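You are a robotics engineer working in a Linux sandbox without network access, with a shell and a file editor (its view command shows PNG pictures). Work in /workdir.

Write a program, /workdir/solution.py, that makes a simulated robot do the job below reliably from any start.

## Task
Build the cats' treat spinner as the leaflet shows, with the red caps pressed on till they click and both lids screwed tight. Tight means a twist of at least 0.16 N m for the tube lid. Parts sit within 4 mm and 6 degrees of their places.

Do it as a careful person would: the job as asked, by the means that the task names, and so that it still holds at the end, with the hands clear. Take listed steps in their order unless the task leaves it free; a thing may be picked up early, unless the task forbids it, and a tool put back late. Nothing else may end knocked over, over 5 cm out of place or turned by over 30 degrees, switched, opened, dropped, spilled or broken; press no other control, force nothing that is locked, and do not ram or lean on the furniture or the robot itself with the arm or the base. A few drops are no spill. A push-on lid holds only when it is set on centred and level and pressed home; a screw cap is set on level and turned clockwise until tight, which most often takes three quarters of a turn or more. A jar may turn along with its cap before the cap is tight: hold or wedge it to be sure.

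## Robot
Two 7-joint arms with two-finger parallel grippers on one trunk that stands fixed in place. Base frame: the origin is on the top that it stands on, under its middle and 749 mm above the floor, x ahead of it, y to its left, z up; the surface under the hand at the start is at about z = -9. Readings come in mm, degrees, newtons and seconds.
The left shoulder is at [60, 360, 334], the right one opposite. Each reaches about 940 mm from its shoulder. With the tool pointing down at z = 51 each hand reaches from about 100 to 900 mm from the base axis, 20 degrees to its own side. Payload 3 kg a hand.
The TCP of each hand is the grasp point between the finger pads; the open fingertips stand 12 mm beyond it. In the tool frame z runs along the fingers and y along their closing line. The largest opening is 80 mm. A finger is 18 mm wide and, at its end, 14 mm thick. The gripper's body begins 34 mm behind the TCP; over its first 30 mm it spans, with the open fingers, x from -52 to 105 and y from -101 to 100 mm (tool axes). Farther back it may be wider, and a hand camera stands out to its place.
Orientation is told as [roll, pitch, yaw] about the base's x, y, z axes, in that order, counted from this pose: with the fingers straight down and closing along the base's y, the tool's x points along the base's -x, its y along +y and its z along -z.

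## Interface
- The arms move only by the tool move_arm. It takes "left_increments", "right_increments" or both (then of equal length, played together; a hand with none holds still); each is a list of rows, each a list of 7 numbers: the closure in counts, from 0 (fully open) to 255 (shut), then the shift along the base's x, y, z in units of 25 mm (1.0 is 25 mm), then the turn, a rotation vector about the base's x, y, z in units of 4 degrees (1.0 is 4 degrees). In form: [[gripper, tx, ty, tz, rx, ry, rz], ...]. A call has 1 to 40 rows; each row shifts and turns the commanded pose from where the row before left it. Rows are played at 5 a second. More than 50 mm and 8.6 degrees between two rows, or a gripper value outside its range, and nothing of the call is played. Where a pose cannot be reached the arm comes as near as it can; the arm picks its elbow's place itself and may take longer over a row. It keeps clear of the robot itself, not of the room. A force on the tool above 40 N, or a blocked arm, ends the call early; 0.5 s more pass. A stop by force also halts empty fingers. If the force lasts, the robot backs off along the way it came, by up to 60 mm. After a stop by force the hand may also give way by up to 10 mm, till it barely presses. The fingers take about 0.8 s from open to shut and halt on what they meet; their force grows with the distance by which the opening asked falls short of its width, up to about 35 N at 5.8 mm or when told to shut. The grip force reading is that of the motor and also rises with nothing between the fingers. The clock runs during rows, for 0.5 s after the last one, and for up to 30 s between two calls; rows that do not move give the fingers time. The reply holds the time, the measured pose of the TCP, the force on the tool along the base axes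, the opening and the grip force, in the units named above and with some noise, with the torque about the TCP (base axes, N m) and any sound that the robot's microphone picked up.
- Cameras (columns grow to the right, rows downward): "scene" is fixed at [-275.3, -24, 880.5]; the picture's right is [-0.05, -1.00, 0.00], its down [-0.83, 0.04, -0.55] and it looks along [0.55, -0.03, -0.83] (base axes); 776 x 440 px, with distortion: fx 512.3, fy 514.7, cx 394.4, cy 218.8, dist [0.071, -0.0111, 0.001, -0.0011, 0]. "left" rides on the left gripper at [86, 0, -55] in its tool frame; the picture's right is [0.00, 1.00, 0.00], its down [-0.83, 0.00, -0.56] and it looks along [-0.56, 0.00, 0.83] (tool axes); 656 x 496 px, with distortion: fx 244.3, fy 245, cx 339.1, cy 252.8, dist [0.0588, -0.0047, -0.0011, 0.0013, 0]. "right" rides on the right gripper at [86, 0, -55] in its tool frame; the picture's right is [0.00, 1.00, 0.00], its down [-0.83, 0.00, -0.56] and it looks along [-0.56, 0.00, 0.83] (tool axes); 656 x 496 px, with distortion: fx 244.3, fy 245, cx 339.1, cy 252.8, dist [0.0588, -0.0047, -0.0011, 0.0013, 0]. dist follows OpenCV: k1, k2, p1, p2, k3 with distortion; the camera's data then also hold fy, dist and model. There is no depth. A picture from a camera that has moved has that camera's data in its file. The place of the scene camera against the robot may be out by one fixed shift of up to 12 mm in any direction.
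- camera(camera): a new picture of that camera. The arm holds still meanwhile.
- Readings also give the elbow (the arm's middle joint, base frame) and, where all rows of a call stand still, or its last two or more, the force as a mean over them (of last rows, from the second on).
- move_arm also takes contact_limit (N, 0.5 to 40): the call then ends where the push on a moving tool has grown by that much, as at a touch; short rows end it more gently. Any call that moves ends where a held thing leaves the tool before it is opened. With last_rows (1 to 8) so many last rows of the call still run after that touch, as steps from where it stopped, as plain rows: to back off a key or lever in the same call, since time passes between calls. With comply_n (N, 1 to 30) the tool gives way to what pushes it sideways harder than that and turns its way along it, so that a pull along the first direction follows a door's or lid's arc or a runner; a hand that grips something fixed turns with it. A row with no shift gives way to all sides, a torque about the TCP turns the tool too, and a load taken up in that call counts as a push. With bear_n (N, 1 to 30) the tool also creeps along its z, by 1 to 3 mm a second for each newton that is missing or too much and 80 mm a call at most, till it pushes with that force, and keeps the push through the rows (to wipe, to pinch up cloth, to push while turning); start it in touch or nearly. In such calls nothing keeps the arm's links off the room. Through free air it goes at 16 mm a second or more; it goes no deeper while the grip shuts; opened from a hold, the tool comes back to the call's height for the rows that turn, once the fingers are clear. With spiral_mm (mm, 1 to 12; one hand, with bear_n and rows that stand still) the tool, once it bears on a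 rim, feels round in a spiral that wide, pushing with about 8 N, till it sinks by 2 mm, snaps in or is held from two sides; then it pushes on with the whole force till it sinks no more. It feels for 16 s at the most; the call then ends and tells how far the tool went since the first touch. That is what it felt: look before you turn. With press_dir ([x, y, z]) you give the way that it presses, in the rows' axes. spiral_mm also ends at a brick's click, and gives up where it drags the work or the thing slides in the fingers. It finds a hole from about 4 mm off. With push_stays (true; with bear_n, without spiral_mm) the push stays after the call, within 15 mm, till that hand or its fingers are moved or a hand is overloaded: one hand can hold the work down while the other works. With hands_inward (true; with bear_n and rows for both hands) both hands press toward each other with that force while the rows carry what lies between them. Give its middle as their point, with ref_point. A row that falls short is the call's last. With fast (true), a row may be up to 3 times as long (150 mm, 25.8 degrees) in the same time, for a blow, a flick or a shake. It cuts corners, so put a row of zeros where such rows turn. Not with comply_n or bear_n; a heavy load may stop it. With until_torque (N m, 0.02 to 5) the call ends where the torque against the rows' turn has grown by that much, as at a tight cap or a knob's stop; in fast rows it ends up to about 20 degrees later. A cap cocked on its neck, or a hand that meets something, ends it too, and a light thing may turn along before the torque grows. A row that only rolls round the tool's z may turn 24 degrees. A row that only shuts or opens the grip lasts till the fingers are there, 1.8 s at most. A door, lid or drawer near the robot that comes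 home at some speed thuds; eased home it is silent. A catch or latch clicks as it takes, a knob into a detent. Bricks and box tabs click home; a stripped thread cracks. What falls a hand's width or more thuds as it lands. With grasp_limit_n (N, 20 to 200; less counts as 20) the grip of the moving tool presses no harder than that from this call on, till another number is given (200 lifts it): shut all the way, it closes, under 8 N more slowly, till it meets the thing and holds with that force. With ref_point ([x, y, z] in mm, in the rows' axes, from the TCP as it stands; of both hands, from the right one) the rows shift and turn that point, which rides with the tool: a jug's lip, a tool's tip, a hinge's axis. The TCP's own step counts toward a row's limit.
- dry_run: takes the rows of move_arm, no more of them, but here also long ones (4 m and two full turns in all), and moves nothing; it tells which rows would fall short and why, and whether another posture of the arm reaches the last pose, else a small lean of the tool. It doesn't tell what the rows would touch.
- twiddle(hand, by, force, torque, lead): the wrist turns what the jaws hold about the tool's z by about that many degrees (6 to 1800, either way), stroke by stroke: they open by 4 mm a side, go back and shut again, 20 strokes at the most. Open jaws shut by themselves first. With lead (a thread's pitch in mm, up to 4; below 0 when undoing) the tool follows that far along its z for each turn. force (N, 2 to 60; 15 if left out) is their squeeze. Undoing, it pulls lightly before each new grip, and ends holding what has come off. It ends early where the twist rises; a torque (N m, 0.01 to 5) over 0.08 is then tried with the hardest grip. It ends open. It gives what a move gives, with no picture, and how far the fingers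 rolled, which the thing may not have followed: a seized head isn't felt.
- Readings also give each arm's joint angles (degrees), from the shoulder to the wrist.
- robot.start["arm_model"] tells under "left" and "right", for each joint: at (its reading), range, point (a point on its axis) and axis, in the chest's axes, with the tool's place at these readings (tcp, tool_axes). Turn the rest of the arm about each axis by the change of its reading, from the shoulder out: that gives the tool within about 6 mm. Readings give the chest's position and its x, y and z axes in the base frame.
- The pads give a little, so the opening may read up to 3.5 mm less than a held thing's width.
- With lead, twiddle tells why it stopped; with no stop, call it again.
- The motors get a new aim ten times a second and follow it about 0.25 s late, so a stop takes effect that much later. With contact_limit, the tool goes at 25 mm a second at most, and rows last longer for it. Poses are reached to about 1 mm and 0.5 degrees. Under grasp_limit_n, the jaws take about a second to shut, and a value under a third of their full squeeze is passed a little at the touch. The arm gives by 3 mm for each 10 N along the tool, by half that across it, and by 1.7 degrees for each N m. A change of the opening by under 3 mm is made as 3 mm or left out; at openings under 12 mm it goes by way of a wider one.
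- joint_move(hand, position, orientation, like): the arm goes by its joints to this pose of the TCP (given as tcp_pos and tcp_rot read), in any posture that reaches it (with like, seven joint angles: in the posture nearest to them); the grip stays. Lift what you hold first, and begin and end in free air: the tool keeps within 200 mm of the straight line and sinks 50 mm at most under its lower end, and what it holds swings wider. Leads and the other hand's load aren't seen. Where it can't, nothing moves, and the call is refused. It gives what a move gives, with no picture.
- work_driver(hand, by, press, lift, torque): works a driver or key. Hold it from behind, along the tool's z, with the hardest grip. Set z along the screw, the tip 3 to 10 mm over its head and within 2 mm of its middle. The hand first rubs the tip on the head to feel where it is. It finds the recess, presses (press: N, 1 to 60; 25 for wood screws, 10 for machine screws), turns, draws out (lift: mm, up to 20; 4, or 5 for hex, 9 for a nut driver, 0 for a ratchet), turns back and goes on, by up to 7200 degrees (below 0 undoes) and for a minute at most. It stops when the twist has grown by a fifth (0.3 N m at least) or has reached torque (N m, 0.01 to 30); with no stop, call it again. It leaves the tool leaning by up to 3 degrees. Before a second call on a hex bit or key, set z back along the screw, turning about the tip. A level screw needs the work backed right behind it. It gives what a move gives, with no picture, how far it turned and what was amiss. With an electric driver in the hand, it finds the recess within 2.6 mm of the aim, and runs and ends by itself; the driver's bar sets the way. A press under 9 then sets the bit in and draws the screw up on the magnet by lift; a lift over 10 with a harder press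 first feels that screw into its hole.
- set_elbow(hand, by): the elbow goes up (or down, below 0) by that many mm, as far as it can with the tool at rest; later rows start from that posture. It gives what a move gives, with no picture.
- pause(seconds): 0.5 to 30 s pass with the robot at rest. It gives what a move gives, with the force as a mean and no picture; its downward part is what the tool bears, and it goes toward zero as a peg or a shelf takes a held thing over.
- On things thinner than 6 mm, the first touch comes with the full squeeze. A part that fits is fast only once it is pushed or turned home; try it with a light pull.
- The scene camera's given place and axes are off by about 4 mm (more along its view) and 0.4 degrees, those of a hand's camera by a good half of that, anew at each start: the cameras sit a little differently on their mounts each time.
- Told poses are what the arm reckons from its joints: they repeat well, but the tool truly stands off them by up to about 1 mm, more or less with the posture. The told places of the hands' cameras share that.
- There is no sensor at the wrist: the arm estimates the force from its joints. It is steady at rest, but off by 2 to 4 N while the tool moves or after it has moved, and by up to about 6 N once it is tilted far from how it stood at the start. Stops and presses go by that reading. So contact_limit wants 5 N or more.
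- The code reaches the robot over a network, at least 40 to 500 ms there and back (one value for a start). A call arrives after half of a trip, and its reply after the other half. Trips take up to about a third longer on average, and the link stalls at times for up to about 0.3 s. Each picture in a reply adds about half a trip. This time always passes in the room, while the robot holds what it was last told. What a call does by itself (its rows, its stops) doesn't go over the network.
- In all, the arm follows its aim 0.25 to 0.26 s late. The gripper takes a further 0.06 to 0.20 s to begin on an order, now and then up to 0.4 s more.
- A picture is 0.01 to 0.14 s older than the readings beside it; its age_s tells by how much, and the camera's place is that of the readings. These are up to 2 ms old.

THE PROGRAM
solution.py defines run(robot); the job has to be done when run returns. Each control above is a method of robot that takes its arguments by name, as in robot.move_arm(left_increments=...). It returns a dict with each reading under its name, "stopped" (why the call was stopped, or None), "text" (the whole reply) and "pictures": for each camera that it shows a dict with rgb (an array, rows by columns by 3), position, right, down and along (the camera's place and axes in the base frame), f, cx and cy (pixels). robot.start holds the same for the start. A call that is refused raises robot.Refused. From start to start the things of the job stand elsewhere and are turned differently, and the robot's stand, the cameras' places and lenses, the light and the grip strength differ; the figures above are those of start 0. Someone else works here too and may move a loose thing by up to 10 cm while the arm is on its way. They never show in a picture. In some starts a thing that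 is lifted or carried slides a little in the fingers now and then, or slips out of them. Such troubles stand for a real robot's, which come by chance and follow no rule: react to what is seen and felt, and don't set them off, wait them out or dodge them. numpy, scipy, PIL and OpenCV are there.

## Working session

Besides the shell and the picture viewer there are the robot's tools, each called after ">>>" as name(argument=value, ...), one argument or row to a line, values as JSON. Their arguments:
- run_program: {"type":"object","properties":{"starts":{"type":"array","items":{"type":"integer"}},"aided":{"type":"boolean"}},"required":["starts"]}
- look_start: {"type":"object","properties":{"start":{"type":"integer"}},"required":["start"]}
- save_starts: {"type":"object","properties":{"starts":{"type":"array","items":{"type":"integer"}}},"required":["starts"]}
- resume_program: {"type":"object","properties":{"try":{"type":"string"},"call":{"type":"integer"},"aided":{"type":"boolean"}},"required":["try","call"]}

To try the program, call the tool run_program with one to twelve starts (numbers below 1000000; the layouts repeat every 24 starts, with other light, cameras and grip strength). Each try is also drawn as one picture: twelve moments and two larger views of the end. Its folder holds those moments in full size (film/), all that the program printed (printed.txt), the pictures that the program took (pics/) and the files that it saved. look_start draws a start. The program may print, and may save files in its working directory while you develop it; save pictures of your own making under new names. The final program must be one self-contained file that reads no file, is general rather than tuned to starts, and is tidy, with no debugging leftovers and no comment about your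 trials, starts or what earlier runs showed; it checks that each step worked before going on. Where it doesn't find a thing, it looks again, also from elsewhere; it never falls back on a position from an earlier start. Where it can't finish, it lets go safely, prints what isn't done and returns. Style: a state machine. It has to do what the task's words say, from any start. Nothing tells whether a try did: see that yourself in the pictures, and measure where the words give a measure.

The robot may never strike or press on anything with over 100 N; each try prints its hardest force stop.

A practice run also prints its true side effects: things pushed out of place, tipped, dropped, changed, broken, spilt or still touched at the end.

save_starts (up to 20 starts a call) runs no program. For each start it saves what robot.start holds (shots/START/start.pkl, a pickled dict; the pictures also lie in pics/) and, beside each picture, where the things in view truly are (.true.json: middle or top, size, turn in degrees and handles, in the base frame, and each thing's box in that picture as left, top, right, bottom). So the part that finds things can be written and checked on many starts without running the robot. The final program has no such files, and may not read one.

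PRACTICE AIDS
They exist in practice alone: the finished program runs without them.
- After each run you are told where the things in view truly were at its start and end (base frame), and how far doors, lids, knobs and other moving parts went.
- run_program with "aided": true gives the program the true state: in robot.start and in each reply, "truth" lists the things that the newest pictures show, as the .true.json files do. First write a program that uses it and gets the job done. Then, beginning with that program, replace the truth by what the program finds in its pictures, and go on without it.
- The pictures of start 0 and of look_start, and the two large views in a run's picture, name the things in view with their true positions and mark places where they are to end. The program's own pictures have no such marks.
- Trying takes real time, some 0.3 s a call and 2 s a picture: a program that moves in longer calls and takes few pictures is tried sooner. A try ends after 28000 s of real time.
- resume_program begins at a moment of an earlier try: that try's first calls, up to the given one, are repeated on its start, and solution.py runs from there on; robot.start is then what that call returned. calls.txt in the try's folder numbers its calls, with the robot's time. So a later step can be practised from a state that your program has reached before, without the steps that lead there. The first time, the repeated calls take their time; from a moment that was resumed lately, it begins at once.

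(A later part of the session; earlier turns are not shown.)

```bash
cd /workdir && wc -l src/*.py && ls dev
```

```text
  132 src/10_geometry.py
  123 src/20_parts.py
  258 src/30_arm.py
  175 src/40_vision.py
  126 src/50_finding.py
  130 src/55_bench.py
   87 src/60_hands.py
   33 src/65_eyes.py
  266 src/70_planning.py
  328 src/80_job.py
 1658 total
C
L
P
R
S
a.png
ba.pkl
ba2.pkl
bench0.pkl
bench1.pkl
bench10.pkl
bench11.pkl
bench12.pkl
bench13.pkl
bench14.pkl
bench15.pkl
bench16.pkl
bench17.pkl
bench18.pkl
bench19.pkl
bench2.pkl
bench20.pkl
bench21.pkl
bench22.pkl
bench23.pkl
bench3.pkl
bench4.pkl
bench5.pkl
bench6.pkl
bench7.pkl
bench8.pkl
bench9.pkl
build.sh
cal.pkl
cam.py
collect.py
collect2.py
common.py
dbg.py
e.py
ed.py
foot.pkl
lay.png
lay.py
m.py
m0.png
m1.png
mont.py
o1
o1.txt
o2
o2.txt
p1.txt
p2.txt
sol.py
t.py
t10.py
t11.py
t12.py
t13.py
t14.py
t15.py
t16.py
t17.py
t18.py
t19.py
t2.py
t20.py
t21.py
t22.py
t23.py
t24.py
t25.py
t3.py
t4.py
t5.py
t6.py
t7.py
t8.py
t9.py
x1.py
x2.py
x3.py
x4.py
x5.py
xlib.py
```

```bash
cd /workdir && cat src/10_geometry.py src/20_parts.py src/30_arm.py
```

```text
"""Builds the cats' treat spinner: three uprights, two tubes, three caps, two lids.

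Lengths are in mm, angles in degrees, poses are 4 x 4 matrices in the base frame.
"""
import itertools
from collections import namedtuple
from enum import Enum, auto

import cv2
import numpy as np
from numpy.linalg import inv, norm
from scipy.sparse.csgraph import dijkstra
from scipy.spatial.transform import Rotation

# ---------------------------------------------------------------- geometry

X, Y, Z = np.eye(3)

# A box, or a cylinder along its z; half holds the half sizes.
Solid = namedtuple("Solid", "pose half round")


def first(entry):
    return entry[0]


def shift(offset):
    pose = np.eye(4)
    pose[:3, 3] = offset
    return pose


def turn(rotation_vector):
    pose = np.eye(4)
    pose[:3, :3] = cv2.Rodrigues(np.radians(np.asarray(rotation_vector, float)))[0]
    return pose


def turn_of(pose):
    return Rotation.from_matrix(pose[..., :3, :3]).as_rotvec(degrees=True)


def place_of(pose):
    return pose[..., :3, 3]


def yaw_of(pose):
    return np.degrees(np.arctan2(pose[1, 0], pose[0, 0]))


def angle_between(a, b):
    return np.degrees(np.arctan2(norm(np.cross(a, b)), np.dot(a, b)))


def near(a, b, distance, angle):
    return norm(place_of(a) - place_of(b)) < distance and norm(turn_of(inv(a) @ b)) < angle


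def nearest_in_turn(poses, pose):
    return min(poses, key=lambda other: norm(turn_of(inv(other) @ pose)))


def apply(pose, points):
    """Points (n, 3) carried by one pose or by a stack of poses."""
    return points @ np.swapaxes(pose[..., :3, :3], -1, -2) + pose[..., None, :3, 3]


def steps_between(a, b):
    """Poses on the straight way from a up to, but without, b."""
    offset, rotation = place_of(b) - place_of(a), turn_of(inv(a) @ b)
    count = int(max(norm(offset) / 35, norm(rotation) / 15)) + 1
    return [shift(offset * n / count) @ a @ turn(rotation * n / count) for n in range(count)]


def box(centre, size):
    return Solid(shift(centre), np.array(size) / 2, False)


def cylinder(centre, diameter, length, rotation=(0, 0, 0)):
    return Solid(shift(centre) @ turn(rotation), np.array([diameter, diameter, length]) / 2, True)


def placed(pose, solids):
    return [solid._replace(pose=pose @ solid.pose) for solid in solids]


def corners(solid):
    if solid.round:
        around = np.radians(np.arange(0, 360, 30))
        unit = [(np.cos(a), np.sin(a), z) for a in around for z in (-1, 1)]
    else:
        unit = list(itertools.product((-1, 1), repeat=3))
    return apply(solid.pose, np.array(unit) * solid.half)


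def distance_to(solids, points):
    """Signed distance from each point to the nearest of the solids."""
    flat = points.reshape(-1, 3).T
    nearest = np.full(flat.shape[1], 1e4)
    for solid in solids:
        x, y, z = np.abs(solid.pose[:3, :3].T @ (flat - solid.pose[:3, 3:]))
        if solid.round:
            x, y = np.sqrt(x * x + y * y) - solid.half[0], -1e4
        else:
            x, y = x - solid.half[0], y - solid.half[1]
        z = z - solid.half[2]
        outside = np.sqrt(np.maximum(x, 0) ** 2 + np.maximum(y, 0) ** 2 + np.maximum(z, 0) ** 2)
        inside = np.minimum(np.maximum(np.maximum(x, y), z), 0)
        nearest = np.minimum(nearest, outside + inside)
    return nearest.reshape(points.shape[:-1])


def hidden_by(solids, points, eye):
    """Which points have one of the solids between them and the eye."""
    hidden = np.zeros(len(points), bool)
    for solid in solids:
        to_solid = inv(solid.pose)
        start = apply(to_solid, points)
        ray = apply(to_solid, eye[None]) - start + 1e-9
        half = solid.half - 0.15
        one, other = (-half - start) / ray, (half - start) / ray
        enter, leave = np.minimum(one, other), np.maximum(one, other)
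        if solid.round:
            a = np.sum(ray[:, :2] ** 2, 1)
            b = np.sum(ray[:, :2] * start[:, :2], 1)
            c = np.sum(start[:, :2] ** 2, 1) - half[0] ** 2
            root = np.sqrt(np.maximum(b * b - a * c, 0))
            enter[:, 0], leave[:, 0] = (-b - root) / a, (-b + root) / a
        hidden |= np.maximum(enter.max(1), 0) < np.minimum(leave.min(1), 1)
    return hidden


# ---------------------------------------------------------------- the parts

# Points on a shape's edges, each with its direction and the two faces that meet there.
# A smooth edge shows only where it is the outline.
Edges = namedtuple("Edges", "points along face_a face_b smooth")

# A part's frame is at its middle, with the axes that it has in the finished spinner:
# x along the board and z up. The frames of board and leaflet lie on the table.
Shape = namedtuple("Shape", "solids edges")

MORTISE_PITCH = 78
BOARD_TOP = 27
MORTISE_FLOOR = 7
UPRIGHT_TOP = 142
TUBE_TOP = 153


def line_edge(start, end, face_a, face_b, smooth=False):
    start, end = np.array(start, float), np.array(end, float)
    length = norm(end - start)
    along = (end - start) / length
    return [(start + along * at, along, face_a, face_b, smooth)
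            for at in np.linspace(1.5, length - 1.5, int(2.2 * np.sqrt(length)))]


def ring_edge(centre, radius, flat_face, outward=1):
    """A level circle between a flat face and a wall (outward 0: a painted circle)."""
    radials = [turn(a * Z)[:3, 0] for a in np.linspace(0, 360, int(12 * np.sqrt(radius)), endpoint=False)]
    return [(np.add(centre, radius * r), np.cross(Z, r), flat_face, outward * r if outward else flat_face, False)
            for r in radials]


def solid_edges(solid):
    half, found = solid.half, []
    if solid.round:
        found = ring_edge(half * Z, half[0], Z) + ring_edge(-half * Z, half[0], -Z)
        for angle in range(0, 360, 6):
            before, radial, after = (turn((angle + d) * Z)[:3, 0] for d in (-3, 0, 3))
            found += line_edge(half * (radial - Z), half * (radial + Z), before, after, True)
    else:
        for along, a, b in ((X, Y, Z), (Y, Z, X), (Z, X, Y)):
            for face_a, face_b in itertools.product((a, -a), (b, -b)):
                middle = face_a + face_b
                found += line_edge(half * (middle - along), half * (middle + along), face_a, face_b)
    axes = solid.pose[:3, :3]
    return [(axes @ p + place_of(solid.pose), axes @ t, axes @ a, axes @ b, s) for p, t, a, b, s in found]


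def bundle(edge_points):
    return Edges(*map(np.array, zip(*edge_points)))


def shape(solids, more_edges=()):
    """A shape from its solids, without the seams where they join."""
    found = [edge for solid in solids for edge in solid_edges(solid)]
    edges = bundle(found)
    sharp = ~edges.smooth[:, None]
    free = np.minimum(distance_to(solids, edges.points + 0.6 * edges.face_a - 0.3 * edges.face_b * sharp),
                      distance_to(solids, edges.points + 0.6 * edges.face_b - 0.3 * edges.face_a * sharp)) > 0
    return Shape(solids, bundle(list(itertools.compress(found, free)) + list(more_edges)))


def joined(posed_shapes):
    """One shape from several, each given with its pose."""
    solids, edges = [], []
    for pose, (own_solids, (points, *directions, smooth)) in posed_shapes:
        solids += placed(pose, own_solids)
        edges.append((apply(pose, points), *(vectors @ pose[:3, :3].T for vectors in directions), smooth))
    return Shape(solids, Edges(*map(np.concatenate, zip(*edges))))


def mortise_rims():
    half = np.array([8.4, 20.4, 0])
    for index, (across, along) in itertools.product((-1, 0, 1), ((X, Y), (-X, Y), (Y, X), (-Y, X))):
        middle = (index * MORTISE_PITCH, 0, BOARD_TOP) + half * across
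        yield from line_edge(middle - half * along, middle + half * along, Z, Z)


def finger_edges():
    """The lines that the hand's camera sees on its wide open fingers, in the tool frame."""
    strokes = [[(8.75, 40, 9.3), (8.75, 49.35, 9.3), (8.75, 49.35, -5.7)],
               [(8.75, 48.5, -5.7), (-8.75, 48.5, -5.7), (-8.75, 40, -5.7)],
               [(8.75, 54.5, 9.3), (8.75, 54.5, -5.7)],
               [(8.75, 56, -6.2), (8.75, 67, -21.8), (8.75, 67, -31)],
               [(8.75, 52.7, -23), (8.75, 52.7, -31)]]
    for stroke, side in itertools.product(strokes, (-1, 1)):
        points = np.array(stroke) * (1, side, 1)
        for start, end in zip(points, points[1:]):
            yield from line_edge(start, end, X, X)


FINGERS = Shape([], bundle(finger_edges()))
LID_DOTS = np.array([12.7 * turn(angle * Z)[:3, 0] + 8 * Z for angle in (0, 120, 240)])
LID_DOT_RADIUS = 6

LEAFLET_SHEET = Solid(turn(63 * X) @ shift(148 * Y), np.array([210, 148, 1]), False)

SHAPES = {
    "leaflet": shape([LEAFLET_SHEET]),
    "board": shape([box((0, 0, BOARD_TOP / 2), (249.2, 149.2, BOARD_TOP))]
                   + [box((0, y, BOARD_TOP + 2.8), (245.4, 7.4, 5.6)) for y in (-69, 69)], mortise_rims()),
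    "upright": shape([box((0, 0, -13.9), (15.6, 39.4, 106.8))]
                     + [box((0, y, 53.4), (15.6, 14.8, 27.8)) for y in (-12.3, 12.3)]),
    "tube": shape([cylinder((0, 0, -6.6), 44, 81.8), cylinder((0, 0, 40.9), 39.4, 13.2)]
                  + [cylinder((side * x, 0, 12.5), diameter, length, 90 * Y) for side in (-1, 1)
                     for x, diameter, length in ((26, 13, 10), (34.5, 8, 7))],
                  ring_edge(47.5 * Z, 18, Z, -1)),
    "cap": shape([box((0, 0, 0), (22.2, 46.2, 16.6))]),
    "lid": Shape([cylinder((0, 0, 0), 47.4, 16), cylinder((0, 0, -6), 51.6, 4)],
                 bundle(ring_edge(8 * Z, 23.7, Z) + ring_edge(-8 * Z, 25.9, -Z)
                        + [edge for dot in LID_DOTS for edge in ring_edge(dot, LID_DOT_RADIUS, Z, 0)])),
}


def detail(kind, region):
    solids, edges = SHAPES[kind]
    return Shape(solids, Edges(*(column[distance_to(region, edges.points) < 0] for column in edges)))


DETAILS = {"tube": detail("tube", [box((x, 0, 12), (20, 30, 30)) for x in (-33, 33)]),
           "upright": detail("upright", [box((0, 0, 50), (30, 11, 32))])}


# ---------------------------------------------------------------- the robot's shape and reach

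# Link length, offset and twist of the seven joints (modified Denavit-Hartenberg).
LINKS = [(0, 333, 0), (0, 0, -90), (0, 316, 90), (82.5, 0, 90),
         (-82.5, 384, -90), (0, 0, 90), (88, 0, 90)]
LINK_POSES = [turn(twist * X) @ shift((length, 0, offset)) for length, offset, twist in LINKS]
FLANGE_TO_TOOL = shift(207 * Z) @ turn(135 * Z)
TOOL_DOWN = turn(180 * Y)
JOINT_SLACK = 3
MOST_LEAN_BACK = 53
SIDES = ("left", "right")
OTHER = dict(zip(SIDES, SIDES[::-1]))

# Balls that fill the links: link (from 0), x, y, z, radius.
ARM_BALLS = np.array([
    (0, 0, -75, 0, 60), (0, 0, -20, 0, 64), (0, 0, -20, -70, 62), (0, 0, 0, -125, 62),
    (0, 0, 0, -180, 62), (1, 0, 0, 25, 62), (1, 0, 0, 75, 60), (1, 0, -65, 25, 62),
    (1, 0, -125, 0, 60), (1, 0, -175, 0, 60), (2, 0, 0, -95, 60), (2, 30, 10, -45, 58),
    (2, 82, 20, 0, 56), (2, 82, 60, 0, 54), (3, 0, 0, 20, 56), (3, 0, 0, 60, 54),
    (3, -45, 35, 20, 56), (3, -82, 70, 0, 58), (3, -82, 115, 0, 58), (4, 0, 0, -215, 58),
    (4, 0, 40, -170, 48), (4, 0, 75, -125, 36), (4, 0, 88, -85, 34), (4, 0, 88, -45, 40),
    (4, 0, 80, 0, 52), (4, 0, 35, 0, 52), (5, 0, 0, 5, 52), (5, 45, 10, 0, 50),
    (5, 88, 38, 0, 48), (5, 88, -10, 0, 48), (6, 0, 0, 45, 46), (6, 0, 0, 75, 46),
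    (6, 35, 35, 82, 28), (6, 55, 55, 84, 24)], float)
BALL_LINK = ARM_BALLS[:, 0].astype(int)

# Balls that fill the gripper's body, the plug on its back and the camera, in the tool frame.
HAND_BALLS = np.array(
    [(0, y, -52, 20) for y in np.linspace(-86, 86, 11)]
    + [(0, y, -80, 26) for y in np.linspace(-79, 79, 7)]
    + [(-41, y, z, 13) for y in (-12, 12) for z in (-51, -70)]
    + [(93, 0, -65, 22), (72, 0, -85, 11), (52, 0, -100, 11)], float)


MAST = [cylinder((0, 0, 20), 114, 60), cylinder((0, 0, 62), 84, 40), box((-28, 0, 90), (190, 58, 26)),
        cylinder((-85, 0, 95), 76, 40), cylinder((-92, 0, 590), 42, 1000, (0, -10, 0)),
        box((-160, 0, 950), (280, 200, 250))]
FEET = [solid for y in (-360, 360) for solid in (
    cylinder((55, y, 70), 160, 140), box((-45, y, 50), (105, 185, 100)), box((28, y, -20), (255, 190, 40)))]
ROBOT_BODY = MAST + FEET

# The robot itself keeps its arms out of this space round their feet, and about this far apart.
ROUND_FEET = [solid for y in (-360, 360) for solid in (
    cylinder((55, y, 70), 220, 200), box((-60, y, 40), (130, 238, 170)), box((28, y, -20), (255, 190, 40)))]
ARMS_APART = 36
TRUNK_APART = 15


def finger_balls(opening):
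    one = [(x, y, z, 3) for x in (-6, 6) for y in (3, 11.5) for z in (9, -3)]
    one += [(0, 12, -13, 10), (0, 16, -26, 12)]
    return np.array([(x, side * (opening / 2 + y), z, r) for side in (-1, 1) for x, y, z, r in one])


def hand_in_view(opening):
    """The parts of the hand that its own camera sees, in the tool frame."""
    one = [(7.3, 2, (17.5, 14.6, 15)), (15, -10, (21, 14, 9)), (19.5, -25, (21, 15, 22))]
    return ([box((0, side * (opening / 2 + y), z), size) for side in (-1, 1) for y, z, size in one]
            + [box((0, y, -65), (40, 44, 60)) for y in range(-84, 85, 42)])


def spin(radians):
    """A stack of turns about z."""
    pose = np.tile(np.eye(4), np.shape(radians) + (1, 1))
    pose[..., 0, 0] = pose[..., 1, 1] = np.cos(radians)
    pose[..., 1, 0] = np.sin(radians)
    pose[..., 0, 1] = -pose[..., 1, 0]
    return pose


class Arm:
    """Kinematics of one arm. A posture is seven joint angles as the readings give them."""

    ZERO = np.array([0, 0, 0, 0, 0, 180, 45])

    def __init__(self, side, start):
        model = start["arm_model"][side]
        self.side = side
        mirror = -1 if side == "left" else 1
        self.sense = np.array([mirror, 1, mirror, -1, mirror, -1, mirror])
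        self.low, self.high = np.array(model["range"]).T
        self.low[1] = -MOST_LEAN_BACK
        self.base = shift(np.add(start["chest position"], model["point"][0]) - LINKS[0][1] * Z)

    def frames(self, postures):
        joints = spin(np.radians(np.atleast_2d(postures) * self.sense + self.ZERO))
        frame, frames = self.base, []
        for index, link in enumerate(LINK_POSES):
            frame = frame @ link @ joints[:, index]
            frames.append(frame)
        return np.stack(frames + [frame @ FLANGE_TO_TOOL], 1)

    def tool(self, posture):
        return self.frames(posture)[0, 7]

    def slack(self, postures):
        """How far each joint is from the nearer end of its range."""
        return np.minimum(postures - self.low, self.high - postures)

    def postures_for(self, tool):
        """The postures that reach a pose, with the last joint as the free parameter."""
        q7 = np.radians(np.tile(np.arange(-160, 161), 2))
        wrist = tool @ inv(FLANGE_TO_TOOL) @ spin(-q7) @ inv(LINK_POSES[6])
        shoulder = apply(inv(wrist), place_of(self.base @ LINK_POSES[0])[None])[:, 0]
        upper, fore = complex(-82.5, -316), complex(-82.5, 384)
        cosine = (abs(upper) ** 2 + abs(fore) ** 2 - np.sum(shoulder ** 2, 1)) / (2 * abs(upper * fore))
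        q4 = np.arccos(np.clip(cosine, -1, 1)) + np.angle(upper) - np.angle(fore)
        span = upper * np.exp(-1j * q4) - fore
        sine = shoulder[:, 2] / span.real
        q5 = np.arcsin(np.clip(sine, -1, 1))
        q5[len(q5) // 2:] = np.pi - q5[len(q5) // 2:]
        q6 = np.arctan2(span.imag, span.real * np.cos(q5)) - np.arctan2(shoulder[:, 1], shoulder[:, 0])
        rest = wrist @ inv(LINK_POSES[3] @ spin(q4) @ LINK_POSES[4] @ spin(q5) @ LINK_POSES[5] @ spin(q6))
        q1 = np.arctan2(rest[:, 1, 2], rest[:, 0, 2])
        q2 = np.arccos(np.clip(rest[:, 2, 2], -1, 1))
        q3 = np.arctan2(rest[:, 2, 1], -rest[:, 2, 0])
        real = (np.abs(cosine) < 1) & (np.abs(sine) < 1)
        joints = np.degrees(np.stack([q1, q2, q3, q4, q5, q6, q7], 1)[real])
        joints = np.vstack([joints, joints * [1, -1, 1, 1, 1, 1, 1] + [180, 0, 180, 0, 0, 0, 0]])
        postures = ((joints - self.ZERO) * self.sense - self.low) % 360 + self.low
        postures = postures[self.slack(postures).min(1) > JOINT_SLACK]
        travel = np.cumsum(np.abs(np.diff(postures, axis=0, prepend=postures[:1])).max(1))
        return postures[np.unique(travel // 9, return_index=True)[1]]

    def jacobian(self, frames):
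        """Tool motion per radian of each joint, with 300 mm counted as one radian."""
        axes = frames[:, :7, :3, 2] * self.sense[:, None]
        levers = place_of(frames[:, 7:]) - place_of(frames[:, :7])
        return np.swapaxes(np.concatenate([np.cross(axes, levers) / 300, axes], 2), 1, 2)

    def follow(self, postures, tool):
        """Where the postures go if the tool moves to a near pose, and which of them get there."""
        for _ in range(4):
            frames = self.frames(postures)
            error = np.hstack([(place_of(tool) - place_of(frames[:, 7])) / 300,
                               np.radians(turn_of(tool @ inv(frames[:, 7])))])
            jacobian = self.jacobian(frames)
            transposed = np.swapaxes(jacobian, 1, 2)
            step = transposed @ np.linalg.solve(jacobian @ transposed + 1e-3 * np.eye(6), error[..., None])
            postures = postures + np.degrees(step[..., 0])
        return postures, norm(error, axis=1) < 0.003

    def dexterity(self, postures):
        return np.linalg.svd(self.jacobian(self.frames(postures)), compute_uv=False)[:, -1]

    def balls(self, postures):
        """The middles of the balls of the links, and the tool's poses."""
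        frames = self.frames(postures)
        links = frames[:, BALL_LINK]
        return np.einsum("nbij,bj->nbi", links[..., :3, :3], ARM_BALLS[:, 1:4]) + place_of(links), frames[:, 7]


class Room:
    """What one arm has to keep clear of, and its ways through that."""

    WAY_GAP = 25

    def __init__(self, arm, solids, other_balls, opening, load=None):
        self.arm, self.other_balls = arm, other_balls
        self.solids = solids + MAST + ROUND_FEET
        self.tip_balls = finger_balls(opening)
        if load is not None:
            self.tip_balls = np.vstack([self.tip_balls, load])

    def tip_gap(self, tools):
        balls = self.tip_balls
        return (distance_to(self.solids, apply(tools, balls[:, :3])) - balls[:, 3]).min(-1)

    def hand_gap(self, tools):
        return (distance_to(self.solids, apply(tools, HAND_BALLS[:, :3])) - HAND_BALLS[:, 3]).min(-1)

    def arm_gap(self, postures):
        """The least gap between the links and the room, the other arm or the arm's own trunk."""
        def between(a, a_radii, b, b_radii):
            square = np.sum(a * a, -1)[..., None] + np.sum(b * b, -1)[..., None, :]
            square = square - 2 * a @ np.swapaxes(b, -1, -2)
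            return (np.sqrt(np.abs(square)) - a_radii[:, None] - b_radii).min((-1, -2))

        links, tools = self.arm.balls(postures)
        radii, moving, trunk, wrist = ARM_BALLS[:, 4], BALL_LINK > 1, BALL_LINK <= 1, BALL_LINK >= 4
        on_tool = np.vstack([HAND_BALLS, self.tip_balls])
        whole = np.concatenate([links, apply(tools, on_tool[:, :3])], 1)
        whole_radii = np.concatenate([radii, on_tool[:, 3]])
        end = np.concatenate([wrist, np.ones(len(on_tool), bool)])
        return np.min([(distance_to(self.solids, links[:, moving]) - radii[moving]).min(1),
                       between(whole, whole_radii, self.other_balls, radii) - ARMS_APART,
                       between(whole[:, end], whole_radii[end], links[:, trunk], radii[trunk]) - TRUNK_APART], 0)

    def gap(self, postures):
        tools = self.arm.frames(postures)[:, 7]
        return np.min([self.tip_gap(tools), self.hand_gap(tools), self.arm_gap(postures)], 0)

    def postures_along(self, tools):
        """Postures for the first of these poses that can go straight on through the rest.

        Gives them with their costs, the cheapest first.
        """
        nothing = np.zeros((0, 7)), np.zeros(0)
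        tools = np.array([step for a, b in zip(tools, tools[1:]) for step in steps_between(a, b)]
                         + [tools[-1]])
        tip, hand = self.tip_gap(tools).min(), self.hand_gap(tools).min()
        if tip < 0.5 or hand < 1.5:
            return nothing
        postures = self.arm.postures_for(tools[-1])
        cost = np.zeros(len(postures))
        for tool in tools[::-1]:
            if not len(postures):
                return nothing
            postures, reached = self.arm.follow(postures, tool)
            slack, gap = self.arm.slack(postures), self.arm_gap(postures)
            dexterity = self.arm.dexterity(postures)
            cost = np.maximum(cost, 4 * np.exp(-slack / 9).sum(1) + 5 * np.exp(-np.maximum(gap, 0) / 18)
                              + 5 * np.exp(-dexterity / 0.09) + 0.6 * (postures[:, 2] / 100) ** 2)
            keep = reached & (slack.min(1) > JOINT_SLACK) & (gap > 8) & (dexterity > 0.05)
            postures, cost = postures[keep], cost[keep]
        order = np.argsort(cost)
        return postures[order], cost[order] + 2 * np.exp(-hand / 10)

    def way(self, start, goal, random):
        """Postures that lead from start to goal with clear straight legs between them, or None."""
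        ends = np.array([start, goal])
        end_gaps = self.gap(ends)

        def clear(a, b):
            postures = np.linspace(a, b, int(np.abs(b - a).max() / 1.5) + 2)
            from_ends = np.abs(postures[:, None] - ends).max(2)
            wanted = np.minimum(self.WAY_GAP, (end_gaps - 3 + 0.4 * from_ends).min(1))
            return bool(np.all(self.gap(postures) > wanted))

        nodes, tested = ends, {}
        for spread in (0, 8, 15, 25, 25, 40, 40, 60, 90):
            if spread:
                more = start + random.uniform(-0.2, 1.2, (90, 1)).clip(0, 1) * (goal - start)
                more = np.clip(more + random.normal(0, spread, more.shape),
                               self.arm.low + 8, self.arm.high - 8)
                nodes = np.vstack([nodes, more[self.gap(more) > self.WAY_GAP + 15][:35]])
            tips = place_of(self.arm.frames(nodes)[:, 7])
            length = norm(nodes[:, None] - nodes, axis=2) + norm(tips[:, None] - tips, axis=2) / 4 + 20
            for _ in range(80):
                for (a, b), is_clear in tested.items():
                    if not is_clear:
                        length[a, b] = length[b, a] = np.inf
                total, before = dijkstra(length, indices=1, return_predecessors=True)
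                if np.isinf(total[0]):
                    break
                chain = [0]
                while chain[-1] != 1:
                    leg = (chain[-1], before[chain[-1]])
                    if leg not in tested:
                        tested[leg] = clear(*nodes[list(leg)])
                    if not tested[leg]:
                        break
                    chain.append(leg[1])
                else:
                    return nodes[chain]
        return None
```

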